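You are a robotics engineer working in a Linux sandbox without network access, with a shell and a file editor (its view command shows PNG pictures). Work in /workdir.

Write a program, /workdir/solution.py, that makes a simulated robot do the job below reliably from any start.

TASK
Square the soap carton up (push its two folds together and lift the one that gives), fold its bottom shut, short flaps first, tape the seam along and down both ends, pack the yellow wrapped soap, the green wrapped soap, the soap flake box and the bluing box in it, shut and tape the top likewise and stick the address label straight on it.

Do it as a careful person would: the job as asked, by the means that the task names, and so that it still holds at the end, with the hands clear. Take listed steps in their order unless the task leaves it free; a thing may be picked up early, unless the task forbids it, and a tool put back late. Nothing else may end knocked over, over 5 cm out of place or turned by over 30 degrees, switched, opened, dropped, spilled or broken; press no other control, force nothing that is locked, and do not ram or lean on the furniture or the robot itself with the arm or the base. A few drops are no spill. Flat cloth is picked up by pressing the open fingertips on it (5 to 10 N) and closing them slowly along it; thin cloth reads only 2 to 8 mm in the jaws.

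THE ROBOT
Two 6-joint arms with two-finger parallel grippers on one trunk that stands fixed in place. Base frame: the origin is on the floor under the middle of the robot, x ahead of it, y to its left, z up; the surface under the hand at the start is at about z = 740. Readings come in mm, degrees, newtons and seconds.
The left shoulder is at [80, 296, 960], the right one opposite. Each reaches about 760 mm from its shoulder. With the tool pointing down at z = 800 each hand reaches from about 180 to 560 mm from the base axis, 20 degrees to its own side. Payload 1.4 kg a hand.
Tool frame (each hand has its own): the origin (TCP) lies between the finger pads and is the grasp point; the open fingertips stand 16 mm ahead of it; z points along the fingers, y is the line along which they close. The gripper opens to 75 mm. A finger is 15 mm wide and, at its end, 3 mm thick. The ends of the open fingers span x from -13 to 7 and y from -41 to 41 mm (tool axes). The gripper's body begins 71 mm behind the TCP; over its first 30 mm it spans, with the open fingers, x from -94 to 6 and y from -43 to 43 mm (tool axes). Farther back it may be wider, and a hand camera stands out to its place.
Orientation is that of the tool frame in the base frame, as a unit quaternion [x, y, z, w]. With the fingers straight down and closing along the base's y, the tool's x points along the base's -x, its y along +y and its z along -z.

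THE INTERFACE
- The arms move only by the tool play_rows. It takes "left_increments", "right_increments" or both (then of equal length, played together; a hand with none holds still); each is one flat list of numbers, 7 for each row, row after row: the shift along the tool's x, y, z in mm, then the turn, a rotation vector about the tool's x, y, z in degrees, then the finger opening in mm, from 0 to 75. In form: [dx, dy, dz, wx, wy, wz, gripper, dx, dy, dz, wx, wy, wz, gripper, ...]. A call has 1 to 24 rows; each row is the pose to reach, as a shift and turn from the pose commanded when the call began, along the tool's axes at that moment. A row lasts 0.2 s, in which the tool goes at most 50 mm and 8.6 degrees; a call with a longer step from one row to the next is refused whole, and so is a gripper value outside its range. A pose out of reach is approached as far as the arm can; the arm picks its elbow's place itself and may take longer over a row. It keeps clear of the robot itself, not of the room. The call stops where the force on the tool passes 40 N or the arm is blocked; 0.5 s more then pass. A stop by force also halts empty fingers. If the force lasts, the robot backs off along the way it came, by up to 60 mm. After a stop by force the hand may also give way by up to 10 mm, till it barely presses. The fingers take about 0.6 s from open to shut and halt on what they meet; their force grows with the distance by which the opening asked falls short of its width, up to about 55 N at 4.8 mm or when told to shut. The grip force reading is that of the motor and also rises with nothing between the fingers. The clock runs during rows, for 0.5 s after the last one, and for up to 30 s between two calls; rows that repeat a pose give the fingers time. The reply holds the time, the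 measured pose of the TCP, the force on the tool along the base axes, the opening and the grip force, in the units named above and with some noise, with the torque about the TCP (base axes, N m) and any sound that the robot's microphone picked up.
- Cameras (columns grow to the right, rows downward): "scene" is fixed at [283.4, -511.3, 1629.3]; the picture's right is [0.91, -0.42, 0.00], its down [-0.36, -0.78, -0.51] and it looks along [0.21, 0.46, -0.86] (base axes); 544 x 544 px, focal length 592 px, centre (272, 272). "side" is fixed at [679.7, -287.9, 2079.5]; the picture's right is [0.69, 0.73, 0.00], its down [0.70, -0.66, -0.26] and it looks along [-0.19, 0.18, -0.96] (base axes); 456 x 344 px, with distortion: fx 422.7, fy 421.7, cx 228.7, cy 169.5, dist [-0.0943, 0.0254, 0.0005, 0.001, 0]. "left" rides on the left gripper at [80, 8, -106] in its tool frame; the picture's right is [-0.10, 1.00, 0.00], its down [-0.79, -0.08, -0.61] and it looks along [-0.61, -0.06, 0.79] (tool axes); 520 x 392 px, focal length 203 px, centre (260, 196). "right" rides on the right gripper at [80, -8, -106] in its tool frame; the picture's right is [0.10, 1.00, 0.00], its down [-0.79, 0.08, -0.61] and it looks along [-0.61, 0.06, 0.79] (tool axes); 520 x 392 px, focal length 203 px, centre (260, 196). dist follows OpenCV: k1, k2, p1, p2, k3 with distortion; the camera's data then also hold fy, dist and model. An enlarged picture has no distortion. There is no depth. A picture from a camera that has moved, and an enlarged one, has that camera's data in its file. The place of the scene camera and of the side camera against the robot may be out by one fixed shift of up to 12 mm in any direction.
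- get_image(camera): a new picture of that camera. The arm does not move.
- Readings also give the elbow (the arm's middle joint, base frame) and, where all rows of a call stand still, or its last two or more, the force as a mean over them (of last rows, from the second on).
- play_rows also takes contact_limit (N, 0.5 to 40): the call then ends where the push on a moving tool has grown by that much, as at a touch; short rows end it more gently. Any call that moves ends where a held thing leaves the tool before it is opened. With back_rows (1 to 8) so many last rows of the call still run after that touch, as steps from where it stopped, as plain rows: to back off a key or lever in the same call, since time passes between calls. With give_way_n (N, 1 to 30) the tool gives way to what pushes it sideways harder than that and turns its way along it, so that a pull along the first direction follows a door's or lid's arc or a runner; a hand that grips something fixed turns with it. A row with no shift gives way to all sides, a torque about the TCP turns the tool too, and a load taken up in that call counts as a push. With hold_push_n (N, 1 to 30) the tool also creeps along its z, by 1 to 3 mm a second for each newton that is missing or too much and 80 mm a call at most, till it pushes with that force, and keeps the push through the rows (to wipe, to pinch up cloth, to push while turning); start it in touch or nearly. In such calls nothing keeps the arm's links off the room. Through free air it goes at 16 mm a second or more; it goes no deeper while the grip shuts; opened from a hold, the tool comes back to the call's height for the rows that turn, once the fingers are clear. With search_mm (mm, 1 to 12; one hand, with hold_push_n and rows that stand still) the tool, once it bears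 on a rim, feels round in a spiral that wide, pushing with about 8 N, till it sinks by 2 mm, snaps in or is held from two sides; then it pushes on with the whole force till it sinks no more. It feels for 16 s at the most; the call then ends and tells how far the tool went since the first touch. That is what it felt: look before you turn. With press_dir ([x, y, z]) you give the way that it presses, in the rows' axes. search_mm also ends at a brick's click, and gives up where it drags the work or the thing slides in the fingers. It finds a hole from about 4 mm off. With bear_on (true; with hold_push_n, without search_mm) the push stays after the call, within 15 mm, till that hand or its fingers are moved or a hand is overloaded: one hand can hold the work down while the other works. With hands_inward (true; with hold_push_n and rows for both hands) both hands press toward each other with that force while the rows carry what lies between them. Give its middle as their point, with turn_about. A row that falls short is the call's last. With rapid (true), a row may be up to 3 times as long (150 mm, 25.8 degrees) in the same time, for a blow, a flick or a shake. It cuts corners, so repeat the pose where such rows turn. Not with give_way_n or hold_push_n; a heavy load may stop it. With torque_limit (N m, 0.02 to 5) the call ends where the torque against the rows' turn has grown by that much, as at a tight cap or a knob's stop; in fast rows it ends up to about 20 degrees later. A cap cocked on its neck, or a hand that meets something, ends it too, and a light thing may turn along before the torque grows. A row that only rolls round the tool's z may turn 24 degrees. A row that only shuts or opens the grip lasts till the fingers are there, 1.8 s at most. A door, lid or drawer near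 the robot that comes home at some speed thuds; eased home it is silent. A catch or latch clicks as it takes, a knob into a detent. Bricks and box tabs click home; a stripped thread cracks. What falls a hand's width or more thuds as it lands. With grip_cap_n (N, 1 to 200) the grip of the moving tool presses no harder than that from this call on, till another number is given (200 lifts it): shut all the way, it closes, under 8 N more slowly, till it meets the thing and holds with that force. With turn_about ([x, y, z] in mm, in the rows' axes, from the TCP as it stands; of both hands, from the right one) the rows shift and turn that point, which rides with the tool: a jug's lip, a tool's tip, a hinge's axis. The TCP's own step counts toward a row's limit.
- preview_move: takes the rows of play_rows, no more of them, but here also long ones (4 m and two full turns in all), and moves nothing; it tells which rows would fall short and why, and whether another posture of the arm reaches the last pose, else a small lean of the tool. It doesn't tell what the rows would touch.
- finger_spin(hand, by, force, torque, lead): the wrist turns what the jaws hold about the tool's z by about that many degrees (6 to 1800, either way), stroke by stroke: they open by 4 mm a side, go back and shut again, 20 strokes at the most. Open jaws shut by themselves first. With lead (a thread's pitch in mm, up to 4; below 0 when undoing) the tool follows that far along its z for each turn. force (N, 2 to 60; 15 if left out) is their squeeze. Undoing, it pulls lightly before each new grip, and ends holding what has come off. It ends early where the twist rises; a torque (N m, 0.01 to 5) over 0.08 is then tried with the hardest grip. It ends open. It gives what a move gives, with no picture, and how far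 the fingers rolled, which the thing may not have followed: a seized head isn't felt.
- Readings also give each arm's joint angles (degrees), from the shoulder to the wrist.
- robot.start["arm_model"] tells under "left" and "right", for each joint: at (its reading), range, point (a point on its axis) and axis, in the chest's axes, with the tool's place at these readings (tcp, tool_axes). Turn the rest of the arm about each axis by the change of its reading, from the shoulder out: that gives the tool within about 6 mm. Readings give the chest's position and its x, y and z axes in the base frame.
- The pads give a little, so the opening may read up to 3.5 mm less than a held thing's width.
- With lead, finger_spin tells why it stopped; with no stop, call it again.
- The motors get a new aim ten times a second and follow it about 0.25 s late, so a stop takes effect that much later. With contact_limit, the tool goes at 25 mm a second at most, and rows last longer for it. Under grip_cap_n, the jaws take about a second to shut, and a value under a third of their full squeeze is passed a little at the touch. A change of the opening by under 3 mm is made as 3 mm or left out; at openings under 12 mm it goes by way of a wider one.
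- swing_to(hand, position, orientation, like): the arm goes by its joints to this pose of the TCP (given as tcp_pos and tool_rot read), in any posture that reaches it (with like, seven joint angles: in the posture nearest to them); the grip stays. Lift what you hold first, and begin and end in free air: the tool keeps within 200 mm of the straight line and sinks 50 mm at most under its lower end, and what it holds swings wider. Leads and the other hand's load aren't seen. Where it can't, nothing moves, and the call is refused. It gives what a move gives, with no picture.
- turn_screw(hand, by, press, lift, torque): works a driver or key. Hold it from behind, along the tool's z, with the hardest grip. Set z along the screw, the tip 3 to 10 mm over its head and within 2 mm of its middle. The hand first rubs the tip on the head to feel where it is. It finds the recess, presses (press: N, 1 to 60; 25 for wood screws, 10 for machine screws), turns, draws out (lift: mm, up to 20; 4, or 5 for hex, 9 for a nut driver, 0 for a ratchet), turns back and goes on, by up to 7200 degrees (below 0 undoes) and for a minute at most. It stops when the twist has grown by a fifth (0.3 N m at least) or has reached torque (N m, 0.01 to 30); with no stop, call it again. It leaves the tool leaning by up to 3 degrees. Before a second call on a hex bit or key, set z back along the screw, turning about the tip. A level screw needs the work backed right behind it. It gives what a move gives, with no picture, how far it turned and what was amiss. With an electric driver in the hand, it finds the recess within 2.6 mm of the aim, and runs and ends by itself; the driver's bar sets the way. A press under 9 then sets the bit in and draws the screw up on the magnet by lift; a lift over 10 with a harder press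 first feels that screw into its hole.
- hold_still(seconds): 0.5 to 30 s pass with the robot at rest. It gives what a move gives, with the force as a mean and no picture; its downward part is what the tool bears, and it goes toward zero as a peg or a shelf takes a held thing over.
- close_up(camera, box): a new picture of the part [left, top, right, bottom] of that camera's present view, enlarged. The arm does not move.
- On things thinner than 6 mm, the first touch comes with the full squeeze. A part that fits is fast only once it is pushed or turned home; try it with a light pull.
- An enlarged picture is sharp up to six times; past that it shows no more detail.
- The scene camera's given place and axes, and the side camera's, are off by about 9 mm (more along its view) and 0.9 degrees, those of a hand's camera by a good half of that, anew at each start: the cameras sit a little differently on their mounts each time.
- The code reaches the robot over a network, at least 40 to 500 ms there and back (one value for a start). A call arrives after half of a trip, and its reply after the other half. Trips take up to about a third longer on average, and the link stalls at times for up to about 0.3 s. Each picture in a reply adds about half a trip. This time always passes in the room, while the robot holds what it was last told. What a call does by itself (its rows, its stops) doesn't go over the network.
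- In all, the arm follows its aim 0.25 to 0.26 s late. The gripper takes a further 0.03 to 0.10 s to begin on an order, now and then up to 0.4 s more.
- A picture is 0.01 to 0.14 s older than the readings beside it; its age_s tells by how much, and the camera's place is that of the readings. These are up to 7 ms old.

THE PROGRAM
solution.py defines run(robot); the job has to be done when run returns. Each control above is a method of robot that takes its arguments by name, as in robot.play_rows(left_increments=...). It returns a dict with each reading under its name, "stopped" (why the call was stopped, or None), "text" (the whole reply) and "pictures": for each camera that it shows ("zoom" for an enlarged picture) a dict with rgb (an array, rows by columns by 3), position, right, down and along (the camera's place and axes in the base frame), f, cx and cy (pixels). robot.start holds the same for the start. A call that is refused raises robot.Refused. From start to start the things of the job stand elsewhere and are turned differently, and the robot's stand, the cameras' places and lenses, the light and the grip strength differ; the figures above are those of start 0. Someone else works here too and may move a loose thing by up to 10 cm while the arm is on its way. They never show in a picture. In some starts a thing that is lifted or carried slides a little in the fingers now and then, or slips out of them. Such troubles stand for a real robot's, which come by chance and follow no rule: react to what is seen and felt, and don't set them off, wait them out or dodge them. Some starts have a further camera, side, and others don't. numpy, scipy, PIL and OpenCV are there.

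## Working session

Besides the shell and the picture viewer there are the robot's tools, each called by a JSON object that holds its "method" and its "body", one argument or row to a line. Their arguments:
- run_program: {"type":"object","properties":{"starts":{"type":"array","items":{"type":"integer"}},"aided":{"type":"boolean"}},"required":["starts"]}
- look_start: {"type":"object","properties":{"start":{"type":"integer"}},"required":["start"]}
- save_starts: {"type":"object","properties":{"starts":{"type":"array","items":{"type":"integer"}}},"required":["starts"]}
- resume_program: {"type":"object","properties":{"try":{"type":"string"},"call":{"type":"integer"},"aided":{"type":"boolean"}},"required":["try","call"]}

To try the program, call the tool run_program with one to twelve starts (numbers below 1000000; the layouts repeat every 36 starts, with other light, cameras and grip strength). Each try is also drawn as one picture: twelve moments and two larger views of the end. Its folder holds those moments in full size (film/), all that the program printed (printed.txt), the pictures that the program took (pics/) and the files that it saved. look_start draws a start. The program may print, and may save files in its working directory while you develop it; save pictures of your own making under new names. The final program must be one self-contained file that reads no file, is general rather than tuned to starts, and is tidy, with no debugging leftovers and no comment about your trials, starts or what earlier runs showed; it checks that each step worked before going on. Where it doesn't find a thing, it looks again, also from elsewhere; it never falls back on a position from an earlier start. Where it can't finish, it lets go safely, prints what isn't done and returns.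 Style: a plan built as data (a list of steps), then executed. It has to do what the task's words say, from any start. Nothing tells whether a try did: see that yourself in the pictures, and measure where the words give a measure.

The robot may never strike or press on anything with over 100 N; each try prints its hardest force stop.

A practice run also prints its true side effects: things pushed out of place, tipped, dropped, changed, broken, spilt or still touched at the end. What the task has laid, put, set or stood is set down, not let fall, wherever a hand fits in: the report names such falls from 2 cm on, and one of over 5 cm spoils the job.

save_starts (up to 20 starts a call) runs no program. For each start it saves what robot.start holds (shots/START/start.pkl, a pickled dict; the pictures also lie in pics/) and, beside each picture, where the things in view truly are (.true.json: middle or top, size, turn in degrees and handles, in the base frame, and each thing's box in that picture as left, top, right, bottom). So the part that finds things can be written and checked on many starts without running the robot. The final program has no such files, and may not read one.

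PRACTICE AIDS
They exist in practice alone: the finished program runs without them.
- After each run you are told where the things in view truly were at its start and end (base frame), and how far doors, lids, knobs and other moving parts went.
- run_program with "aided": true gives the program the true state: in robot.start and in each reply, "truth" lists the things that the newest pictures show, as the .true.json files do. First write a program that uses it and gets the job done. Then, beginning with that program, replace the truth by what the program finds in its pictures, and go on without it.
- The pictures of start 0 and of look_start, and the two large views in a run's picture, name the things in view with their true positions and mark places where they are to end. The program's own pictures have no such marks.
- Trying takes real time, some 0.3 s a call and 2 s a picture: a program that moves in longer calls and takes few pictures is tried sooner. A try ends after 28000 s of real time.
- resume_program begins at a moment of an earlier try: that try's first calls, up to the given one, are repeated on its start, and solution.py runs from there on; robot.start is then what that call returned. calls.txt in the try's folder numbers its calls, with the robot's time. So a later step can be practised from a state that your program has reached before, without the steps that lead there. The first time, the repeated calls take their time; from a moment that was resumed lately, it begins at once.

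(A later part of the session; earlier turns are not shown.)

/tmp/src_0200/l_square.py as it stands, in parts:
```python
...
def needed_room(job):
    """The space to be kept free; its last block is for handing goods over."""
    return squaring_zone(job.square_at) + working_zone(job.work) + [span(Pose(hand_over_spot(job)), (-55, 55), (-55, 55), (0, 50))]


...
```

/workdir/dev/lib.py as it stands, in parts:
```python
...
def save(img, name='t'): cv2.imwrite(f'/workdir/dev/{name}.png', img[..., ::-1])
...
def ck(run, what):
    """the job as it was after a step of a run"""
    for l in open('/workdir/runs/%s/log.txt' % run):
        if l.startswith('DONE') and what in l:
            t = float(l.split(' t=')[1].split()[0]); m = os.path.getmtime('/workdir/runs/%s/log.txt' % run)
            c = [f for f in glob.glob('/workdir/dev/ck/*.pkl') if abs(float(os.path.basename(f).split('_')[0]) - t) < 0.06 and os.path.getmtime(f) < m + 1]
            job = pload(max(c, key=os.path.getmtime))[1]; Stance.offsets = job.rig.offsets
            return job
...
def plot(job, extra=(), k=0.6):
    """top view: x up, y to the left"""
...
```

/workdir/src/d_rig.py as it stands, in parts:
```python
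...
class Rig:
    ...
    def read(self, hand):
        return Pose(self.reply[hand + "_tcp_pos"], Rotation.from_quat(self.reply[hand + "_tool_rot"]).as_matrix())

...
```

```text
truly, at the end (base frame, mm): wrapped soap middle [458.0, -174.0, 765.0], turned -54.0 degrees; wrapped soap middle [400.0, -213.0, 765.0], turned -54.0 degrees; soap flake box middle [460.0, -170.0, 803.0], turned -54.0 degrees; bluing box middle [401.0, -209.0, 800.0], turned 126.0 degrees; address label middle [386.0, -204.0, 845.0], turned -146.0 degrees; soap carton back wall middle [351.0, -230.0, 792.0], turned to 92.3 degrees (shut 90.0, open 0.0); soap carton back top flap middle [386.0, -205.0, 843.0], turned to 90.2 degrees (shut 90.0, open 0.0); soap carton right top flap middle [464.0, -243.0, 839.0], turned to 89.9 degrees (shut 90.0, open 0.0); soap carton back bottom flap middle [386.0, -205.0, 742.0], turned to 90.0 degrees (shut 90.0, open 0.0); soap carton left top flap middle [375.0, -111.0, 828.0], turned to 104.8 degrees (shut 90.0, open 0.0); soap carton right wall middle [490.0, -278.0, 792.0], turned to 87.7 degrees (shut 90.0, open 0.0); soap carton front top flap middle [454.0, -150.0, 843.0], turned to 90.2 degrees (shut 90.0, open 0.0); soap carton left wall middle [350.0, -78.0, 792.0], turned to 87.7 degrees (shut 90.0, open 0.0); soap carton left bottom flap middle [376.0, -112.0, 751.0], turned to 97.4 degrees (shut 90.0, open 0.0); soap carton front bottom flap middle [454.0, -150.0, 742.0], turned to 90.0 degrees (shut 90.0, open 0.0); red tape gun middle [467.0, -628.0, 769.0], turned 24.0 degrees
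truly, parts that move: soap carton left bottom flap turns from 90 (shut) to 0 (open) degrees: 0 at the start, 0 to 172 on the way, 97.4 at the end; soap carton front bottom flap turns from 90 (shut) to 0 (open) degrees: 0 at the start, 0 to 90.9 on the way, 90 at the end; soap carton left wall turns from 90 (shut) to 0 (open) degrees: 2 at the start, 2 to 134.8 on the way, 87.7 at the end; soap carton left top flap turns from 90 (shut) to 0 (open) degrees: 0 at the start, 0 to 172 on the way, 104.8 at the end; soap carton front top flap turns from 90 (shut) to 0 (open) degrees: 0 at the start, -2.4 to 90.3 on the way, 90.2 at the end; soap carton back bottom flap turns from 90 (shut) to 0 (open) degrees: 0 at the start, -0.2 to 90.6 on the way, 90 at the end; soap carton back wall turns from 90 (shut) to 0 (open) degrees: 178 at the start, 45.2 to 178 on the way, 92.3 at the end; soap carton right bottom flap turns from 90 (shut) to 0 (open) degrees: -0 at the start, -0 to 172 on the way, 89.7 at the end
tape the bottom: stopped: stopped in row 1 (right hand): the held thing left the tool; the commanded pose is now the measured one
pack the green wrapped soap: stopped: stopped in row 6 (right hand): the held thing left the tool; the commanded pose is now the measured one
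The carton is packed, taped and labelled.

start 191: the program ran to its end; ended at 1243 s after 659 calls; force stops 0; side effects: none; picture: runs/080_start191/film.png
truly, at the start (base frame, mm): soap carton middle [400.0, -192.0, 742.0], turned -83.0 degrees; wrapped soap middle [379.0, -20.0, 759.0], turned -178.0 degrees; soap carton inside top [356.0, -197.0, 828.0], turned -83.0 degrees; wrapped soap middle [381.0, 127.0, 759.0], turned 53.0 degrees; soap flake box middle [527.0, 180.0, 759.0], turned -106.0 degrees; bluing box middle [551.0, 59.0, 756.0], turned 83.0 degrees; address label middle [663.0, -14.0, 815.0], turned -78.0 degrees; soap carton left bottom flap middle [307.0, -168.0, 749.0], turned to 0.0 degrees (shut 90.0, open 0.0); soap carton left wall middle [396.0, -157.0, 749.0], turned to 2.0 degrees (shut 90.0, open 0.0); soap carton front bottom flap middle [307.0, -204.0, 742.0], turned to 0.0 degrees (shut 90.0, open 0.0); soap carton left top flap middle [485.0, -146.0, 749.0], turned to 0.0 degrees (shut 90.0, open 0.0); soap carton front top flap middle [493.0, -180.0, 742.0], turned to 0.0 degrees (shut 90.0, open 0.0); soap carton back bottom flap middle [329.0, -372.0, 752.0], turned to 0.0 degrees (shut 90.0, open 0.0); soap carton back wall middle [422.0, -360.0, 752.0], turned to 178.0 degrees (shut 90.0, open 0.0); soap carton back top flap middle [515.0, -349.0, 752.0], turned to 0.0 degrees (shut 90.0, open 0.0); label feeder middle [688.0, -9.0, 777.0], turned -78.0 degrees
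truly, at the end (base frame, mm): soap carton middle [497.0, -133.0, 792.0], turned -54.0 degrees; wrapped soap middle [470.0, -181.0, 765.0], turned 127.0 degrees; wrapped soap middle [409.0, -223.0, 765.0], turned -54.0 degrees; soap flake box middle [468.0, -175.0, 803.0], turned 126.0 degrees; bluing box middle [408.0, -219.0, 800.0], turned 126.0 degrees; address label middle [390.0, -214.0, 845.0], turned -145.0 degrees; soap carton back wall middle [360.0, -240.0, 792.0], turned to 91.7 degrees (shut 90.0, open 0.0); soap carton back top flap middle [395.0, -215.0, 843.0], turned to 90.1 degrees (shut 90.0, open 0.0); soap carton right top flap middle [475.0, -251.0, 839.0], turned to 89.8 degrees (shut 90.0, open 0.0); soap carton back bottom flap middle [395.0, -215.0, 742.0], turned to 90.0 degrees (shut 90.0, open 0.0); soap carton left top flap middle [382.0, -122.0, 828.0], turned to 104.7 degrees (shut 90.0, open 0.0); soap carton right wall middle [501.0, -285.0, 792.0], turned to 88.3 degrees (shut 90.0, open 0.0); soap carton front top flap middle [462.0, -159.0, 843.0], turned to 90.0 degrees (shut 90.0, open 0.0); soap carton left wall middle [356.0, -89.0, 792.0], turned to 88.3 degrees (shut 90.0, open 0.0); soap carton left bottom flap middle [383.0, -122.0, 752.0], turned to 98.0 degrees (shut 90.0, open 0.0); soap carton front bottom flap middle [462.0, -159.0, 742.0], turned to 90.0 degrees (shut 90.0, open 0.0)
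truly, parts that move: soap carton left bottom flap turns from 90 (shut) to 0 (open) degrees: 0 at the start, 0 to 172 on the way, 98 at the end; soap carton left wall turns from 90 (shut) to 0 (open) degrees: 2 at the start, 2 to 135 on the way, 88.3 at the end; soap carton front bottom flap turns from 90 (shut) to 0 (open) degrees: 0 at the start, -0.9 to 90.7 on the way, 90 at the end; soap carton left top flap turns from 90 (shut) to 0 (open) degrees: 0 at the start, 0 to 172 on the way, 104.7 at the end; soap carton front top flap turns from 90 (shut) to 0 (open) degrees: 0 at the start, 0 to 90 on the way, 90 at the end; soap carton back bottom flap turns from 90 (shut) to 0 (open) degrees: 0 at the start, 0 to 90.6 on the way, 90 at the end; soap carton back wall turns from 90 (shut) to 0 (open) degrees: 178 at the start, 45 to 178 on the way, 91.7 at the end; soap carton back top flap turns from 90 (shut) to 0 (open) degrees: 0 at the start, -1.3 to 90.3 on the way, 90.1 at the end
The carton is packed, taped and labelled.

start 192: the program ran to its end; ended at 1364 s after 670 calls; force stops 0; side effects: none; picture: runs/080_start192/film.png
truly, at the start (base frame, mm): soap carton middle [498.0, -208.0, 742.0], turned -104.0 degrees; wrapped soap middle [320.0, -39.0, 759.0], turned 27.0 degrees; soap carton inside top [454.0, -197.0, 828.0], turned -104.0 degrees; wrapped soap middle [345.0, 158.0, 759.0], turned -39.0 degrees; soap flake box middle [445.0, -9.0, 759.0], turned -17.0 degrees; bluing box middle [488.0, 88.0, 756.0], turned 65.0 degrees; address label middle [594.0, 69.0, 815.0], turned -105.0 degrees; soap carton left bottom flap middle [419.0, -152.0, 749.0], turned to 0.0 degrees (shut 90.0, open 0.0); soap carton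 front bottom flap middle [407.0, -185.0, 742.0], turned to 0.0 degrees (shut 90.0, open 0.0); soap carton left wall middle [506.0, -174.0, 749.0], turned to 2.0 degrees (shut 90.0, open 0.0); soap carton back bottom flap middle [365.0, -349.0, 752.0], turned to 0.0 degrees (shut 90.0, open 0.0); soap carton back wall middle [456.0, -372.0, 752.0], turned to 178.0 degrees (shut 90.0, open 0.0); soap carton left top flap middle [594.0, -196.0, 749.0], turned to 0.0 degrees (shut 90.0, open 0.0); soap carton front top flap middle [589.0, -231.0, 742.0], turned to 0.0 degrees (shut 90.0, open 0.0); soap carton back top flap middle [547.0, -395.0, 752.0], turned to 0.0 degrees (shut 90.0, open 0.0); label feeder middle [619.0, 62.0, 777.0], turned -105.0 degrees
truly, at the end (base frame, mm): soap carton middle [497.0, -154.0, 792.0], turned -55.0 degrees; wrapped soap middle [462.0, -196.0, 765.0], turned -55.0 degrees; wrapped soap middle [405.0, -237.0, 765.0], turned 124.0 degrees; soap flake box middle [464.0, -197.0, 803.0], turned 125.0 degrees; bluing box middle [404.0, -236.0, 800.0], turned -53.0 degrees; address label middle [392.0, -221.0, 845.0], turned -145.0 degrees; soap carton back wall middle [354.0, -253.0, 792.0], turned to 90.0 degrees (shut 90.0, open 0.0); soap carton back top flap middle [390.0, -229.0, 843.0], turned to 90.1 degrees (shut 90.0, open 0.0); soap carton right top flap middle [471.0, -268.0, 839.0], turned to 89.9 degrees (shut 90.0, open 0.0); soap carton back bottom flap middle [390.0, -229.0, 742.0], turned to 90.0 degrees (shut 90.0, open 0.0); soap carton left top flap middle [379.0, -138.0, 828.0], turned to 105.1 degrees (shut 90.0, open 0.0); soap carton right wall middle [496.0, -303.0, 792.0], turned to 90.0 degrees (shut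 90.0, open 0.0); soap carton front top flap middle [461.0, -178.0, 843.0], turned to 90.1 degrees (shut 90.0, open 0.0); soap carton left wall middle [355.0, -104.0, 792.0], turned to 90.0 degrees (shut 90.0, open 0.0); soap carton left bottom flap middle [380.0, -139.0, 752.0], turned to 98.7 degrees (shut 90.0, open 0.0); soap carton front bottom flap middle [461.0, -178.0, 742.0], turned to 90.0 degrees (shut 90.0, open 0.0)
truly, parts that move: soap carton left bottom flap turns from 90 (shut) to 0 (open) degrees: 0 at the start, 0 to 172 on the way, 98.7 at the end; soap carton front bottom flap turns from 90 (shut) to 0 (open) degrees: 0 at the start, -0.5 to 91.1 on the way, 90 at the end; soap carton left wall turns from 90 (shut) to 0 (open) degrees: 2 at the start, 2 to 135 on the way, 90 at the end; soap carton back bottom flap turns from 90 (shut) to 0 (open) degrees: 0 at the start, -0.5 to 91 on the way, 90 at the end; soap carton back wall turns from 90 (shut) to 0 (open) degrees: 178 at the start, 45 to 178 on the way, 90 at the end; soap carton left top flap turns from 90 (shut) to 0 (open) degrees: 0 at the start, 0 to 172 on the way, 105.1 at the end; soap carton front top flap turns from 90 (shut) to 0 (open) degrees: 0 at the start, -0.7 to 90.2 on the way, 90.1 at the end; soap carton back top flap turns from 90 (shut) to 0 (open) degrees: 0 at the start, 0 to 90.3 on the way, 90.1 at the end
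The carton is packed, taped and labelled.

start 193: the program ran to its end; ended at 1240 s after 662 calls; force stops 0; side effects: none; picture: runs/080_start193/film.png
truly, at the start (base frame, mm): soap carton middle [451.0, -162.0, 742.0], turned -96.0 degrees; wrapped soap middle [457.0, 67.0, 759.0], turned 154.0 degrees; soap carton inside top [406.0, -157.0, 828.0], turned -96.0 degrees; wrapped soap middle [382.0, 178.0, 759.0], turned -108.0 degrees; soap flake box middle [567.0, 171.0, 759.0], turned -1.0 degrees; bluing box middle [494.0, 282.0, 756.0], turned -143.0 degrees; address label middle [702.0, 75.0, 815.0], turned -68.0 degrees; soap carton left bottom flap middle [365.0, -117.0, 749.0], turned to 0.0 degrees (shut 90.0, open 0.0); soap carton front bottom flap middle [357.0, -152.0, 742.0], turned to 0.0 degrees (shut 90.0, open 0.0); soap carton left wall middle [454.0, -127.0, 749.0], turned to 2.0 degrees (shut 90.0, open 0.0); soap carton back bottom flap middle [339.0, -321.0, 752.0], turned to 0.0 degrees (shut 90.0, open 0.0); soap carton left top flap middle [544.0, -136.0, 749.0], turned to 0.0 degrees (shut 90.0, open 0.0); soap carton back wall middle [433.0, -331.0, 752.0], turned to 178.0 degrees (shut 90.0, open 0.0); soap carton front top flap middle [544.0, -172.0, 742.0], turned to 0.0 degrees (shut 90.0, open 0.0); soap carton back top flap middle [526.0, -341.0, 752.0], turned to 0.0 degrees (shut 90.0, open 0.0)
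truly, at the end (base frame, mm): soap carton middle [503.0, -137.0, 792.0], turned -58.0 degrees; wrapped soap middle [466.0, -178.0, 765.0], turned 121.0 degrees; soap carton inside top [429.0, -183.0, 748.0], turned -58.0 degrees; wrapped soap middle [406.0, -216.0, 765.0], turned 121.0 degrees; soap flake box middle [467.0, -177.0, 803.0], turned 121.0 degrees; bluing box middle [406.0, -214.0, 800.0], turned -59.0 degrees; address label middle [395.0, -201.0, 845.0], turned -148.0 degrees; soap carton back wall middle [355.0, -229.0, 792.0], turned to 90.2 degrees (shut 90.0, open 0.0); soap carton back top flap middle [392.0, -206.0, 843.0], turned to 90.0 degrees (shut 90.0, open 0.0); soap carton right top flap middle [470.0, -250.0, 839.0], turned to 89.7 degrees (shut 90.0, open 0.0); soap carton back bottom flap middle [392.0, -206.0, 742.0], turned to 90.0 degrees (shut 90.0, open 0.0); soap carton right wall middle [493.0, -287.0, 792.0], turned to 89.8 degrees (shut 90.0, open 0.0); soap carton left top flap middle [387.0, -115.0, 828.0], turned to 105.1 degrees (shut 90.0, open 0.0); soap carton front top flap middle [466.0, -160.0, 843.0], turned to 90.0 degrees (shut 90.0, open 0.0); soap carton left wall middle [365.0, -79.0, 792.0], turned to 89.8 degrees (shut 90.0, open 0.0); soap carton left bottom flap middle [388.0, -115.0, 752.0], turned to 98.2 degrees (shut 90.0, open 0.0)
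truly, parts that move: soap carton left bottom flap turns from 90 (shut) to 0 (open) degrees: 0 at the start, 0 to 172 on the way, 98.2 at the end; soap carton front bottom flap turns from 90 (shut) to 0 (open) degrees: 0 at the start, 0 to 91 on the way, 90 at the end; soap carton left wall turns from 90 (shut) to 0 (open) degrees: 2 at the start, 2 to 135 on the way, 89.8 at the end; soap carton back bottom flap turns from 90 (shut) to 0 (open) degrees: 0 at the start, -0.5 to 90.9 on the way, 90 at the end; soap carton left top flap turns from 90 (shut) to 0 (open) degrees: 0 at the start, 0 to 172 on the way, 105.1 at the end; soap carton back wall turns from 90 (shut) to 0 (open) degrees: 178 at the start, 45 to 178 on the way, 90.2 at the end; soap carton front top flap turns from 90 (shut) to 0 (open) degrees: 0 at the start, -0.7 to 90 on the way, 90 at the end; soap carton back top flap turns from 90 (shut) to 0 (open) degrees: 0 at the start, -1 to 90.3 on the way, 90 at the end
The carton is packed, taped and labelled.

start 194: the program ran to its end; ended at 1293 s after 712 calls; force stops 0; side effects: none; picture: runs/080_start194/film.png
truly, at the start (base frame, mm): soap carton middle [516.0, -165.0, 742.0], turned -93.0 degrees; wrapped soap middle [467.0, 205.0, 759.0], turned -17.0 degrees; soap carton inside top [471.0, -163.0, 828.0], turned -93.0 degrees; wrapped soap middle [640.0, 212.0, 759.0], turned -157.0 degrees; soap flake box middle [739.0, -33.0, 759.0], turned 100.0 degrees; bluing box middle [615.0, 119.0, 756.0], turned -99.0 degrees; address label middle [695.0, 95.0, 815.0], turned -90.0 degrees; soap carton left bottom flap middle [427.0, -126.0, 749.0], turned to 0.0 degrees (shut 90.0, open 0.0); soap carton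 front bottom flap middle [422.0, -161.0, 742.0], turned to 0.0 degrees (shut 90.0, open 0.0); soap carton left wall middle [517.0, -130.0, 749.0], turned to 2.0 degrees (shut 90.0, open 0.0); soap carton back bottom flap middle [414.0, -330.0, 752.0], turned to 0.0 degrees (shut 90.0, open 0.0); soap carton right bottom flap middle [416.0, -366.0, 745.0], turned to -0.0 degrees (shut 90.0, open 0.0); soap carton back wall middle [508.0, -335.0, 752.0], turned to 178.0 degrees (shut 90.0, open 0.0); soap carton left top flap middle [607.0, -134.0, 749.0], turned to 0.0 degrees (shut 90.0, open 0.0); soap carton front top flap middle [609.0, -169.0, 742.0], turned to 0.0 degrees (shut 90.0, open 0.0); soap carton right wall middle [506.0, -370.0, 745.0], turned to 2.0 degrees (shut 90.0, open 0.0)
truly, at the end (base frame, mm): wrapped soap middle [493.0, -166.0, 766.0], turned 128.0 degrees; soap carton inside top [452.0, -168.0, 748.0], turned -55.0 degrees; wrapped soap middle [434.0, -207.0, 765.0], turned -54.0 degrees; soap flake box middle [491.0, -166.0, 811.0], turned -56.0 degrees; bluing box middle [434.0, -207.0, 807.0], turned 127.0 degrees; address label middle [428.0, -197.0, 845.0], turned -145.0 degrees; soap carton back wall middle [385.0, -223.0, 792.0], turned to 92.3 degrees (shut 90.0, open 0.0); soap carton back top flap middle [421.0, -198.0, 843.0], turned to 90.0 degrees (shut 90.0, open 0.0); soap carton right top flap middle [499.0, -235.0, 839.0], turned to 89.8 degrees (shut 90.0, open 0.0); soap carton back bottom flap middle [421.0, -198.0, 742.0], turned to 90.0 degrees (shut 90.0, open 0.0); soap carton left top flap middle [409.0, -104.0, 828.0], turned to 104.5 degrees (shut 90.0, open 0.0); soap carton right wall middle [525.0, -270.0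, 792.0], turned to 87.7 degrees (shut 90.0, open 0.0); soap carton front top flap middle [488.0, -142.0, 843.0], turned to 90.0 degrees (shut 90.0, open 0.0); soap carton left wall middle [384.0, -71.0, 792.0], turned to 87.7 degrees (shut 90.0, open 0.0); soap carton left bottom flap middle [410.0, -105.0, 752.0], turned to 97.9 degrees (shut 90.0, open 0.0); soap carton front bottom flap middle [488.0, -142.0, 742.0], turned to 90.0 degrees (shut 90.0, open 0.0)
truly, parts that move: soap carton left bottom flap turns from 90 (shut) to 0 (open) degrees: 0 at the start, 0 to 172 on the way, 97.9 at the end; soap carton front bottom flap turns from 90 (shut) to 0 (open) degrees: 0 at the start, -2.9 to 90.6 on the way, 90 at the end; soap carton left wall turns from 90 (shut) to 0 (open) degrees: 2 at the start, 2 to 134.6 on the way, 87.7 at the end; soap carton back bottom flap turns from 90 (shut) to 0 (open) degrees: 0 at the start, -0.9 to 90.6 on the way, 90 at the end; soap carton right bottom flap turns from 90 (shut) to 0 (open) degrees: -0 at the start, -0 to 172 on the way, 89.7 at the end; soap carton back wall turns from 90 (shut) to 0 (open) degrees: 178 at the start, 45.4 to 178 on the way, 92.3 at the end; soap carton left top flap turns from 90 (shut) to 0 (open) degrees: 0 at the start, 0 to 172 on the way, 104.5 at the end; soap carton front top flap turns from 90 (shut) to 0 (open) degrees: 0 at the start, 0 to 90.1 on the way, 90 at the end
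The carton is packed, taped and labelled.

start 195: the program ran to its end; ended at 1294 s after 749 calls; force stops 0; side effects: none; picture: runs/080_start195/film.png
truly, at the start (base frame, mm): wrapped soap middle [284.0, -6.0, 759.0], turned -105.0 degrees; soap carton inside top [497.0, -156.0, 828.0], turned -90.0 degrees; wrapped soap middle [473.0, 213.0, 759.0], turned -155.0 degrees; soap flake box middle [475.0, 90.0, 759.0], turned 0.0 degrees; bluing box middle [355.0, 265.0, 756.0], turned -11.0 degrees; address label middle [595.0, 145.0, 815.0], turned -90.0 degrees; soap carton left bottom flap middle [452.0, -121.0, 749.0], turned to 0.0 degrees (shut 90.0, open 0.0); soap carton front bottom flap middle [448.0, -156.0, 742.0], turned to 0.0 degrees (shut 90.0, open 0.0); soap carton left wall middle [542.0, -121.0, 749.0], turned to 2.0 degrees (shut 90.0, open 0.0); soap carton back bottom flap middle [449.0, -326.0, 752.0], turned to 0.0 degrees (shut 90.0, open 0.0); soap carton right bottom flap middle [453.0, -361.0, 745.0], turned to -0.0 degrees (shut 90.0, open 0.0); soap carton back wall middle [543.0, -326.0, 752.0], turned to 178.0 degrees (shut 90.0, open 0.0); soap carton left top flap middle [632.0, -120.0, 749.0], turned to 0.0 degrees (shut 90.0, open 0.0); soap carton front top flap middle [636.0, -155.0, 742.0], turned to 0.0 degrees (shut 90.0, open 0.0); soap carton right wall middle [543.0, -361.0, 745.0], turned to 2.0 degrees (shut 90.0, open 0.0); label feeder middle [621.0, 145.0, 777.0], turned -90.0 degrees
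truly, at the end (base frame, mm): soap carton middle [495.0, -148.0, 792.0], turned -53.0 degrees; wrapped soap middle [466.0, -192.0, 765.0], turned -53.0 degrees; soap carton inside top [426.0, -200.0, 748.0], turned -53.0 degrees; wrapped soap middle [404.0, -234.0, 765.0], turned -54.0 degrees; soap flake box middle [466.0, -190.0, 803.0], turned 127.0 degrees; bluing box middle [407.0, -233.0, 800.0], turned 126.0 degrees; address label middle [393.0, -224.0, 845.0], turned -142.0 degrees; soap carton back wall middle [357.0, -253.0, 792.0], turned to 90.6 degrees (shut 90.0, open 0.0); soap carton back top flap middle [391.0, -228.0, 843.0], turned to 90.1 degrees (shut 90.0, open 0.0); soap carton right top flap middle [473.0, -264.0, 839.0], turned to 89.8 degrees (shut 90.0, open 0.0); soap carton left top flap middle [378.0, -136.0, 828.0], turned to 105.1 degrees (shut 90.0, open 0.0); soap carton back bottom flap middle [391.0, -228.0, 742.0], turned to 90.0 degrees (shut 90.0, open 0.0); soap carton front top flap middle [460.0, -174.0, 843.0], turned to 90.0 degrees (shut 90.0, open 0.0); soap carton right wall middle [499.0, -298.0, 792.0], turned to 89.4 degrees (shut 90.0, open 0.0); soap carton left wall middle [353.0, -103.0, 792.0], turned to 89.4 degrees (shut 90.0, open 0.0); soap carton left bottom flap middle [379.0, -137.0, 752.0], turned to 98.0 degrees (shut 90.0, open 0.0)
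truly, parts that move: soap carton left bottom flap turns from 90 (shut) to 0 (open) degrees: 0 at the start, 0 to 172 on the way, 98 at the end; soap carton front bottom flap turns from 90 (shut) to 0 (open) degrees: 0 at the start, -0.8 to 90.9 on the way, 90 at the end; soap carton left wall turns from 90 (shut) to 0 (open) degrees: 2 at the start, 2 to 135 on the way, 89.4 at the end; soap carton back bottom flap turns from 90 (shut) to 0 (open) degrees: 0 at the start, -0.5 to 90.6 on the way, 90 at the end; soap carton right bottom flap turns from 90 (shut) to 0 (open) degrees: -0 at the start, -0 to 172 on the way, 89.7 at the end; soap carton back wall turns from 90 (shut) to 0 (open) degrees: 178 at the start, 45 to 178 on the way, 90.6 at the end; soap carton left top flap turns from 90 (shut) to 0 (open) degrees: 0 at the start, 0 to 172 on the way, 105.1 at the end; soap carton front top flap turns from 90 (shut) to 0 (open) degrees: 0 at the start, -0.3 to 90.1 on the way, 90 at the end
turn it upright: stopped: stopped in row 11 (left hand): the arm was blocked; the commanded pose is now the measured one
pack the green wrapped soap: stopped: stopped in row 4 (right hand): the held thing left the tool; the commanded pose is now the measured one
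pack the bluing box: stopped: stopped in row 2 (left hand): the held thing left the tool; the commanded pose is now the measured one
The carton is packed, taped and labelled.

start 196: the program ran to its end; ended at 1383 s after 654 calls; force stops 0; side effects: none; picture: runs/080_start196/film.png
truly, at the start (base frame, mm): soap carton middle [436.0, -172.0, 742.0], turned -69.0 degrees; wrapped soap middle [355.0, 176.0, 759.0], turned 92.0 degrees; soap carton inside top [394.0, -188.0, 828.0], turned -69.0 degrees; wrapped soap middle [534.0, 238.0, 759.0], turned -178.0 degrees; soap flake box middle [357.0, 40.0, 759.0], turned 80.0 degrees; bluing box middle [466.0, 113.0, 756.0], turned -9.0 degrees; address label middle [596.0, 58.0, 815.0], turned -91.0 degrees; soap carton left bottom flap middle [339.0, -172.0, 749.0], turned to 0.0 degrees (shut 90.0, open 0.0); soap carton front bottom flap middle [348.0, -206.0, 742.0], turned to 0.0 degrees (shut 90.0, open 0.0); soap carton left wall middle [423.0, -139.0, 749.0], turned to 2.0 degrees (shut 90.0, open 0.0); soap carton left top flap middle [507.0, -107.0, 749.0], turned to 0.0 degrees (shut 90.0, open 0.0); soap carton back bottom flap middle [409.0, -365.0, 752.0], turned to 0.0 degrees (shut 90.0, open 0.0); soap carton front top flap middle [523.0, -139.0, 742.0], turned to 0.0 degrees (shut 90.0, open 0.0); soap carton back wall middle [497.0, -331.0, 752.0], turned to 178.0 degrees (shut 90.0, open 0.0); soap carton right bottom flap middle [425.0, -396.0, 745.0], turned to -0.0 degrees (shut 90.0, open 0.0); soap carton right wall middle [509.0, -364.0, 745.0], turned to 2.0 degrees (shut 90.0, open 0.0)
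truly, at the end (base frame, mm): soap carton middle [494.0, -141.0, 792.0], turned -53.0 degrees; wrapped soap middle [460.0, -186.0, 765.0], turned -54.0 degrees; soap carton inside top [424.0, -193.0, 748.0], turned -53.0 degrees; wrapped soap middle [403.0, -227.0, 765.0], turned -54.0 degrees; soap flake box middle [465.0, -186.0, 803.0], turned -54.0 degrees; bluing box middle [406.0, -225.0, 800.0], turned 126.0 degrees; address label middle [391.0, -218.0, 845.0], turned -144.0 degrees; soap carton back wall middle [355.0, -246.0, 792.0], turned to 90.5 degrees (shut 90.0, open 0.0); soap carton back top flap middle [390.0, -220.0, 843.0], turned to 90.1 degrees (shut 90.0, open 0.0); soap carton right top flap middle [472.0, -256.0, 839.0], turned to 89.9 degrees (shut 90.0, open 0.0); soap carton back bottom flap middle [390.0, -220.0, 742.0], turned to 90.0 degrees (shut 90.0, open 0.0); soap carton left top flap middle [377.0, -129.0, 828.0], turned to 105.1 degrees (shut 90.0, open 0.0); soap carton right wall middle [498.0, -291.0, 792.0], turned to 89.5 degrees (shut 90.0, open 0.0); soap carton front top flap middle [459.0, -167.0, 843.0], turned to 90.1 degrees (shut 90.0, open 0.0); soap carton left wall middle [351.0, -96.0, 792.0], turned to 89.5 degrees (shut 90.0, open 0.0); soap carton left bottom flap middle [377.0, -130.0, 752.0], turned to 98.7 degrees (shut 90.0, open 0.0)
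truly, parts that move: soap carton left bottom flap turns from 90 (shut) to 0 (open) degrees: 0 at the start, 0 to 172 on the way, 98.7 at the end; soap carton front bottom flap turns from 90 (shut) to 0 (open) degrees: 0 at the start, 0 to 91 on the way, 90 at the end; soap carton left wall turns from 90 (shut) to 0 (open) degrees: 2 at the start, 2 to 135 on the way, 89.5 at the end; soap carton left top flap turns from 90 (shut) to 0 (open) degrees: 0 at the start, 0 to 172 on the way, 105.1 at the end; soap carton back bottom flap turns from 90 (shut) to 0 (open) degrees: 0 at the start, 0 to 90.9 on the way, 90 at the end; soap carton front top flap turns from 90 (shut) to 0 (open) degrees: 0 at the start, 0 to 90.3 on the way, 90.1 at the end; soap carton back wall turns from 90 (shut) to 0 (open) degrees: 178 at the start, 45 to 178 on the way, 90.5 at the end; soap carton right bottom flap turns from 90 (shut) to 0 (open) degrees: -0 at the start, -0 to 172 on the way, 89.7 at the end
The carton is packed, taped and labelled.
```

```bash
cd /workdir; W=170 dev/lg 080 184 | head -60; python3 - <<'E'
exec(open('/workdir/dev/lib.py').read())
job=ck('080_start184','draw the flat'); job.zone=needed_room(job); save(plot(job))
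E
```

```text
--- 0 find the things
calibrated {'left': 1399, 'right': 1206, 'scene': 137} 0.24723136240884808
 table 287.5 262.5 carton [461.4 -276.9 740 ] -13.5 gun [693.3 -639.1 769 ] 28 label [548.2 111.8 815 ] {'bluin': [481.0, -34.0], 'green': [364.0, 21.0], 'soap ': [597.0,
 frame [-9.9 -0.9 0 ] 0.94 resid [0.5 0.8 0.4 0.6 0.4 1.8 1.7]
DONE 0 find the things call 20 t=52.5 real 223 cpu 36
--- 1 make room
places [384 -230 740] 4.0 route 2 work [429 -185 740] cost 5.2 3.2
 v0057_thing m=0.91 sl [366 20.5 759 ] moved 2 0.1 wrapped soap err [2.3 -0.8 0 ] -0.1 tilt 0
 above l t=76 p [343.9 211.6 775.2] err [-2.6 0.1 -3.3] [0.1 0.6 -0.1] F [-0.5 -0.2 1.4] op 43.9 room 34
 above r t=76 p [316.6 -383.1 996.4] err [-0.9 0.6 0.1] [-0.1 0.1 0 ] F [1.2 0.3 0.9] op 75.0 room 14
 put l t=78 p [342.5 211.8 758.5] err [-4 0.3 1 ] [0.1 0.7 -0 ] F [-0.7 0.1 3 ] op 43.9 room 34
 put r t=78 p [316.6 -383.2 996.4] err [-0.9 0.5 0.1] [-0.1 0.1 0 ] F [2.8 -0.4 0.1] op 75.0 room 14
 v0092_thing m=0.81 sl [482.2 -35.8 756 ] moved 2 1.0 bluing box err [1.6 -1.9 0 ] -0.6 tilt 0
TROUBLE make room the fingers missed the bluing box [('make_room', 1915), ('shift_good', 1770), ('pick', 1621)]
 l t=104 p [475.5 -39.2 764.3] err [-2.2 2.4 -3.9] [0.7 0.8 0.3] F [0.8 -1.3 0.3] op 0.0 room 20
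 r t=104 p [316.2 -383.6 996.4] err [-1.3 0.1 0.1] [-0.1 0.1 0 ] F [2.2 0.4 0.8] op 75.0 room 14
 v0115_carton m=0.34 slr [443 -359.4 746.5] -13.0 moved 2 0.5 wall 2 err [1 -1.5 -0.6] 0.5 TRUE [442 -357.9 747.1] yaw -13.5 top [97 -23 0] walls 2.0 {}
places [384 -230 740] 4.0 route 2 work [429 -185 740] cost 3.7 3.2
 v0120_thing m=0.09 sl [469 -52.5 756 ] moved 21 5.1 bluing box err [68.8 17.6 0 ] -12.6 tilt 0
 searched bluing box 0.365320971104104
 v0142_thing m=0.85 sl [401.8 -72.8 756 ] moved 3 0.5 bluing box err [1.5 -2.6 0 ] -0.1 tilt 0
 above l t=164 p [427.1 214.9 780.4] err [0.5 -0.1 -2.6] [-0.1 -0.2 -0 ] F [0.4 -0.3 1.4] op 45.7 room 37
 above r t=164 p [315.4 -385.4 996.7] err [-2.1 -1.8 0.4] [0.1 0.6 -0.1] F [2.1 -0.2 0 ] op 75.0 room 14
 put l t=165 p [427 215 761.2] err [0.4 -0 -0.8] [-0.1 -0.2 -0 ] F [-0.3 0.4 2.7] op 45.7 room 40
 put r t=165 p [315.4 -385.4 996.7] err [-2.1 -1.8 0.4] [0.1 0.6 -0.1] F [2.5 0.4 0.3] op 75.0 room 14
DONE 1 make room call 91 t=170.1 real 367 cpu 56
--- 2 draw the flat carton near
 v0175_carton m=0.36 slr [443 -359.4 746.5] -13.3 moved 0 0.2 wall 2 err [1 -1.5 -0.6] 0.2 TRUE [442 -357.9 747.1] yaw -13.5 top [97 -23 0] walls 2.0 {}
 LAG l 83 F 12.4 draw_near
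 LAG l 84 F 7.7 draw_near
 dragged l t=183 p [376 -155.1 766.1] err [41.6 -47.5 55.4] [-12.3 -8.7 2.4] F [4.8 -2.9 5.3] op 0.0 room 56
 dragged r t=183 p [392.3 -406.9 769 ] err [20.9 -13.6 14.7] [-2.5 -5.3 -0 ] F [3.6 -3 7.9] op 0.0 room 43
 v0185_carton m=0.32 slr [398.7 -312 746.5] 3.5 moved 9 0.5 wall 2 err [-0.1 -0.8 -0.6] 0.3 TRUE [398.8 -311.2 747.1] yaw 3.2 top [100 6 0] walls 2.0 {}
DONE 2 draw the flat carton near call 102 t=188.3 real 397 cpu 60
--- 3 bring the goods within reach
 slide soap f left [-74.2 74.2 0 ] [-50.6 38.5 -33.9] 65.1 0.0
 v0198_thing m=0.65 sl [599 -76 759] moved 2 1.5 soap flake box err [2.6 0.9 0 ] 1.0 tilt 0
 LAG l 61 F 6.4 slide
 on top l t=205 p [599.1 -80.3 791.1] err [19.2 -15.7 40.8] [-3.9 -6.1 -0.2] F [-1.6 1.7 6 ] op 0.0 room 16
 on top r t=205 p [388 -408.1 825.4] err [1.2 -1.2 -1.5] [0 -0.3 -0.2] F [1.4 -0.2 -1.2] op 0.0 room 33
 LAG l 62 F 10.1 slide
 LAG l 61 F 10.4 slide
 LAG l 60 F 8.1 slide
 LAG l 59 F 6.8 slide
 LAG l 57 F 5.1 slide
 slid l t=212 p [527.2 -6.6 791.8] err [29.9 -26.5 42 ] [-5.6 -8.4 -1.3] F [2.3 -3.7 2.7] op 0.0 room 56
 slid r t=212 p [388.1 -407.9 825.7] err [1.2 -1 -1.2] [-0.1 -0.3 -0.2] F [0.6 0.2 -2.6] op 0.0 room 33
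 v0214_thing m=0.54 sl [529.7 -8.8 759 ] moved 8 0.7 soap flake box err [0.4 -0.8 0 ] 0.3 tilt 0
TROUBLE bring the goods within reach no free place for the soap flake box [('gather_goods', 1927), ('shift_good', 1769)]
 l t=214 p [526.4 -6.8 832.6] err [-0.8 -0 -4.3] [0.8 0.1 -0.4] F [0.6 0.1 -1.8] op 0.0 room 55
 r t=214 p [388.2 -407.9 825.8] err [1.3 -1 -1.1] [-0.1 -0.3 -0.2] F [1.2 0.4 -1.4] op 0.0 room 33
 v0223_carton m=0.41 slr [399.4 -312.7 746.5] 3.3 moved 1 0.2 wall 2 err [0.6 -1.6 -0.6] 0.0 TRUE [398.8 -311.2 747.1] yaw 3.2 top [100 6 0] walls 2.0 {}
TROUBLE bring the goods within reach no free place for the soap flake box [('gather_goods', 1927), ('shift_good', 1769)]
 l t=223 p [349.4 65.3 1083.2] err [4.4 0.3 -1.8] [0 0.2 0.4] F [1.6 -1.3 0.7] op 0.0 room 21
 r t=223 p [253.8 -354.6 953.7] err [-1.3 1.7 1.7] [-0.1 -0 -0 ] F [1.7 0.9 1.6] op 0.0 room 24
 v0231_carton m=0.34 slr [398.7 -312.7 746.5] 3.3 moved 1 0.0 wall 2 err [-0.1 -1.6 -0.6] 0.0 TRUE [398.8 -311.2 747.1] yaw 3.2 top [100 6 0] walls 2.0 {}
TROUBLE bring the goods within reach no free place for the soap flake box [('gather_goods', 1927), ('shift_good', 1769)]
 l t=232 p [346.8 65.1 1082.2] err [1.8 0.1 -2.8] [0.1 0.2 0.1] F [2.1 -0.7 1 ] op 0.0 room 21
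 r t=232 p [253.7 -355 951 ] err [-1.4 1.5 -1 ] [0.4 0.7 -0 ] F [0.6 0.7 2.2] op 0.0 room 23
 v0239_carton m=0.36 slr [398.7 -312.7 746.5] 3.3 moved 0 0.0 wall 2 err [-0.1 -1.6 -0.6] 0.0 TRUE [398.8 -311.2 747.1] yaw 3.2 top [100 6 0] walls 2.0 {}
```

View /workdir/dev/t.png

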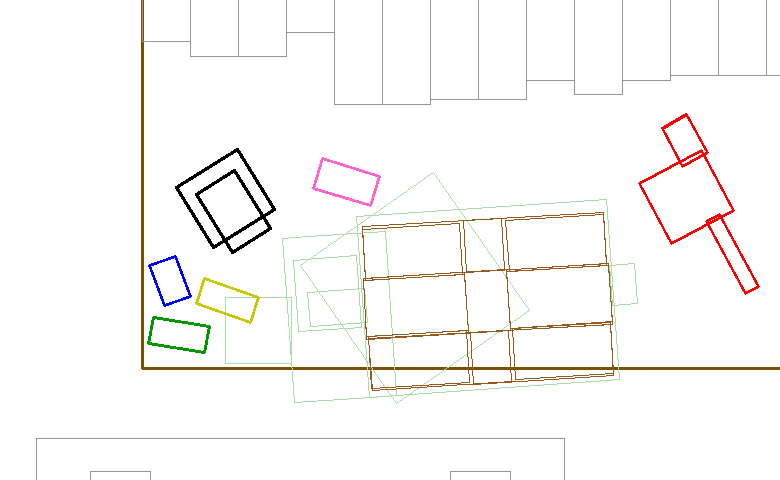

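```bash
cd /workdir; cat dev/dry.py; grep -h "^  grasp" runs/080*/log.txt | tr '\n' ' ' | sed 's/  */ /g'; echo; grep -h "^  above l\|^  above r" runs/080*/log.txt | grep -v "op 75\|op 0.0" | sed 's/.*err \[\([^]]*\)\].*/\1/' | awk '{printf "%s ", $3}'
```

```text
import sys
exec(open('/workdir/dev/lib.py').read())
V=int(os.environ.get('V',0)); DEV.notes=False; DEV.now=0
_log=log
def log(*a):
    if V: _log(*a)
def where(): return '/'.join('%s:%d'%(f.name,f.lineno) for f in traceback.extract_stack() if f.filename[-14:-3].count('_') and f.filename.startswith('/workdir/src') and 'd_rig' not in f.filename)[-34:]
class Fake:
    class Refused(Exception): pass
    def __init__(s):
        s.P={'left':Pose((317,235,1004),DOWN),'right':Pose((271,-17,958),DOWN)}; s.g={h:75. for h in HANDS}; s.t=0; s.job=None; s.pics=0; s.bad={}
        s.start=s.reply(); s.start['pictures']={'scene':dict(rgb=np.zeros((8,8,3),np.uint8),f=1,cx=1,cy=1,position=(0,0,0),right=(1,0,0),down=(0,1,0),along=(0,0,1))}
    def reply(s):
        r=dict(time_s=s.t,stopped=None,text='heard: rip\n' if s.job and s.job.holding.get('right',(0,))[0]=='gun' else '',pictures={})
        if r['text'] and 'rip' in s.job.rig.heard and s.job.rig.aim['right'].p[2]>1 and getattr(s,'cut',0): r['text']='heard: snap'
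        for h in HANDS:
            r[h+'_tcp_pos']=s.P[h].p; r[h+'_tool_rot']=Rotation.from_matrix(s.P[h].R).as_quat(); r[h+'_ft_force']=(0,0,0); r[h+'_joint angles']=[0]*7
            o=s.g[h]
            if o==0 and s.job:
                j=s.job; p=s.P[h].p
                if h in j.holding: n=j.holding[h][0]; o=21.8 if n=='gun' else .4 if n=='label' else GOODS[n][1][1]
                elif any(np.linalg.norm(g.pose.p-p)<40 for g in j.goods.values()): o=min(j.goods.values(),key=lambda g:np.linalg.norm(g.pose.p-p)).size[1]
                elif np.linalg.norm(j.gun((-205,30,0))-p)<50: o=21.8
                elif s.what.endswith('long flap'): o=2.6
                elif s.what.endswith('short flaps'): o=7.5
                elif 'label' in s.what: o=.4
            r[h+'_opening']=o
        return r
    def flag(s,k,v):
        if k.startswith('limit') and v>-2 or k=='arms' and ('label' in s.what and v>-8 or v>4) or k=='l~robot' and v>-9 or k=='strain fold_long_flap' and v>-10.5: return
        s.bad[k]=min(s.bad.get(k,99),round(v))
    def play_rows(s,**k):
        rows={h:np.reshape(k[h+'_increments'],(-1,7)) for h in HANDS if h+'_increments' in k}; P0=dict(s.P); j=s.job
        for i in range(len(next(iter(rows.values())))):
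            for h,r in rows.items():
                P=P0[h]@Pose(r[i,:3],turn(r[i,3:6])); a,b=s.P[h].gap(P); assert a<50.01 and b<8.61,(a,b); s.P[h]=P; s.g[h]=r[i,6]
            s.t+=.2
            if not j.carton: continue
            B={}
            for h in HANDS:
                P=j.rig.to_true(h,s.P[h]); q=inverse(h,P); B[h]=np.vstack([hand_balls(h,P,round(s.g[h]),q),placed(P,j.rig.held[h])])
                if h in rows:
                    room=j.rig.room(h,s.P[h])
                    if room<1: s.flag('limit %s J%d'%(h[0],1+np.minimum(q-SAFE_RANGE[:,0],SAFE_RANGE[:,1]-q).argmin()),room)
                    for n,bl in dict(j.things(),clutter=j.clutter,robot=ROBOT).items():
                        if n=='carton': continue
                        c=clearances(B[h],bl)
                        if c.min()<3 and not (c.argmin()<len(FINGER_BALLS)*2 and (n[:6] in s.what or n=='gun' and 'tape' in s.what or n=='feeder' and 'label' in s.what or n in GOODS and (s.what in ('make room','bring the goods within reach') or s.what.startswith('pack')))): s.flag('%s~%s'%(h[0],n[:7])+('(%d)@%s'%(c.argmin()-2*len(FINGER_BALLS),where()) if V else ''),c.min())
            d=balls_apart(B['left'],B['right']).min()
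            if d<10: s.flag('arms',d)
        s.t+=1.0; return s.reply()
    def hold_still(s,seconds): s.t+=seconds; return s.reply()
def survey_stub(job):
    job.__dict__.update(pload('dev/jobs/%d.pkl'%LAYOUT)); 
    for h in HANDS: job.rig.robot.P[h]=forward(h,SURVEY[h][-1])
    job.rig.reply=job.rig.robot.reply()
    for h in HANDS: job.rig.told[h]=job.rig.read(h); job.rig.aim[h]=job.rig.pose(h); job.rig.led[h]=inverse(h,job.rig.aim[h])
def teleport(job):
    for h in HANDS: job.rig.robot.P[h]=REST[h]
    job.rig.reply=job.rig.robot.reply()
    for h in HANDS: job.rig.told[h]=job.rig.read(h); job.rig.aim[h]=job.rig.pose(h); job.rig.led[h]=inverse(h,job.rig.aim[h])
def see_carton(job,*f,**k): job.rig.robot.pics+=3; return 0
def see_close(job,model,guess,size,hand): job.rig.robot.pics+=2; return guess

def tape_shows(job): return True
_loosen=slide_plan
def slide_plan(job,name):
    p=_loosen(job,name); out.append('     slide %s %s %s'%(name[:5],job.goods[name].pose.p[:2].round(),p and (p[0],p[2][:2].round().tolist()))); return p
_put=put
def put(job,hand,place,*a):
    if hand=='left': MOVES.append(job.holding[hand][0][0]+('' if robot.what.startswith('pack') else '*'))
    _put(job,hand,place,*a)
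def check_stub(job): stand_back(job)
def dev_gun(job,tag): job.rig.robot.cut=tag=='bottom'
def dev_note(job,tag): pass
_tune=tune
def tune(*a,**k):
    x,left=_tune(*a,**k); who=sys._getframe(1).f_code.co_qualname.split('.')[0]
    if left>6 and who not in ('PickPlan','slide_plan'): robot.flag('strain '+who,-left)
    return x,left
if os.environ.get('OFF'):
    _carry=carry; OFF=[float(v) for v in os.environ['OFF'].split(',')]
    def carry(job,*a):
        _carry(job,*a); P=job.carton.pose; job.carton.pose=Pose(P.p+(OFF[0],OFF[1],0),rz(OFF[2])@P.R)
    def bring_to_work(job,*a): pass
def slide(rig,hand,press,shift):
    rig.go(hand,press.shifted(14*UP),press,press.shifted(shift),press.shifted(shift+45*UP)); return shift
for LAYOUT in [int(a) for a in sys.argv[1:]] or sorted(int(os.path.basename(f)[:-4]) for f in glob.glob('dev/jobs/*.pkl')):
    robot=Fake(); job=robot.job=Job(robot); out=[]; MOVES=[]; c0=time.process_time()
    for what,step,*args in PLAN[:int(os.environ.get("N",99))]:
        if os.environ.get('Q') and step not in (survey,make_room,draw_near,gather_goods,pack):
            if step==turn_upright: job.carton=at_work(job,SHUT); robot.what='x'; [setattr(robot,'job',None), None]; teleport(job); robot.job=job
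            continue
        robot.what=what; robot.bad={}; t0=robot.t; c1=time.process_time(); log('---',what)
        try: {survey:survey_stub,check_label:check_stub}.get(step,step)(job,*args)
        except Trouble as e: pdump('dev/dry%d.pkl'%LAYOUT,job,robot); out.append('   TROUBLE %s: %s %s'%(what,e,[f.name for f in traceback.extract_tb(e.__traceback__)][1:])); break
        finally:
            if robot.bad: out.append('   %s: %s'%(what,robot.bad))
        log('    t %.0f cpu %.1f'%(robot.t-t0,time.process_time()-c1))
    print('layout',LAYOUT,'sim %.0f s, %d pics, cpu %.0f'%(robot.t,robot.pics,time.process_time()-c0),*MOVES,*['\n'+o for o in out],flush=True)
 grasp [2.2 0.8] [0. 0.8] grasp [3. 2.2] [ 0. -0.8] grasp [ 2.2 -1.2] [-1.5 -1. ] grasp [ 2.2 -0.5] [ 0. -0.8] grasp [-0.8 2.2] [-0.8 -2.2] grasp [3. 1.5] [-0.8 -2.2] grasp [3. 2.2] [ 0. -0.8] grasp [3. 3.8] [ 2.8 -8.2] grasp [-0.8 2.2] [0. 0.] grasp [ 1.5 -2. ] [ 0. -0.8] grasp [ 0.8 -1.5] [ 0.8 -0.8] grasp [5. 4.2] [-2. -1.2] grasp [3. 0.8] [-0.8 0.8] grasp [ 0. -1.5] [ 0. -0.8] grasp [ 0.8 -0.8] [0. 0.] grasp [ 2.2 -2.8] [-1.5 -1.5] grasp [ 3. -0.5] [-2.2 -3.8] grasp [0. 2.2] [-0.8 -2.2] grasp [3. 4.5] [-0.8 -2.2] grasp [3. 1.5] [-0.8 -0.8] grasp [3. 1.5] [-0.8 -0.8] grasp [ 0.8 -0.8] [-0.8 -1.5] grasp [2.2 0. ] [-0.8 -2.2] 
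-1.2 -2.1 2.7 -4.8 -2.7 0.3 2.9 -3.9 -2.3 1.2 2.6 -2.5 -2. -1.2 1.5 -0.5 -2. -1.7 -3.2 1. -3.8 -2.7 1.5 2. -2. -1.9 1.8 0.6 -2. -1.3 0.4 0.9 -1.9 -3.3 -2.6 -2.2 -1.3 -6.4 -3.6 0.2 0.9 -1.3 -2.1 1.1 1.2 -2.4 -0.9 -0.4 0.8 -0.6 -1.9 -5.2 -2.6 0.1 0.9 -3.2 -3.4 -1. 1.7 -3.4 -1. -0.4 0.1 -1.9 -2.7 -4.9 -2.4 -0. -4. 0.4 1. -2.9 2.5 -3.2 -1.2 -0.5 0.3 -1.2 -3. -3.1 -2.4 -3.4 -2.2 0.3 0. -2.3 -1.9 -1. -0.2 -2.7 -1.8 0.1 0.6 0.1 -2.7 -0.4 -2.1 1.8 -4.7 -3.6 -0. 1. -2.9 -1.4 -0. 0.9 -2.3 -2.1 -0.1 0.7 -1. -5. -3.9 -1.4 -6.4 -5.5 -0.6 0.2 -3.4 -2.3 1.4 1.5 -4.4 -2.4 1.4 0.6 -1.1 -1.6 -2.8 -2.2 -5.3 -4.2 1. -0.7 -5.2 -0.9 0.2 -1. -2.1 -0.3 1. -1.9 -1.4 -1.9 -3. -4.1 -3.6 0.8 -2. 0.3 0.3 -2.7 -1. 1. 1. -2.5 -0.1 -2.3 2.4 0.2 -1.2 -0.5 -3.1 1.1 -3.2 -2.3 2.6 1.7 -3.8 0.5 -0.8 -1.4 -3. -3.2 2.7 1.2 -1.1 
```

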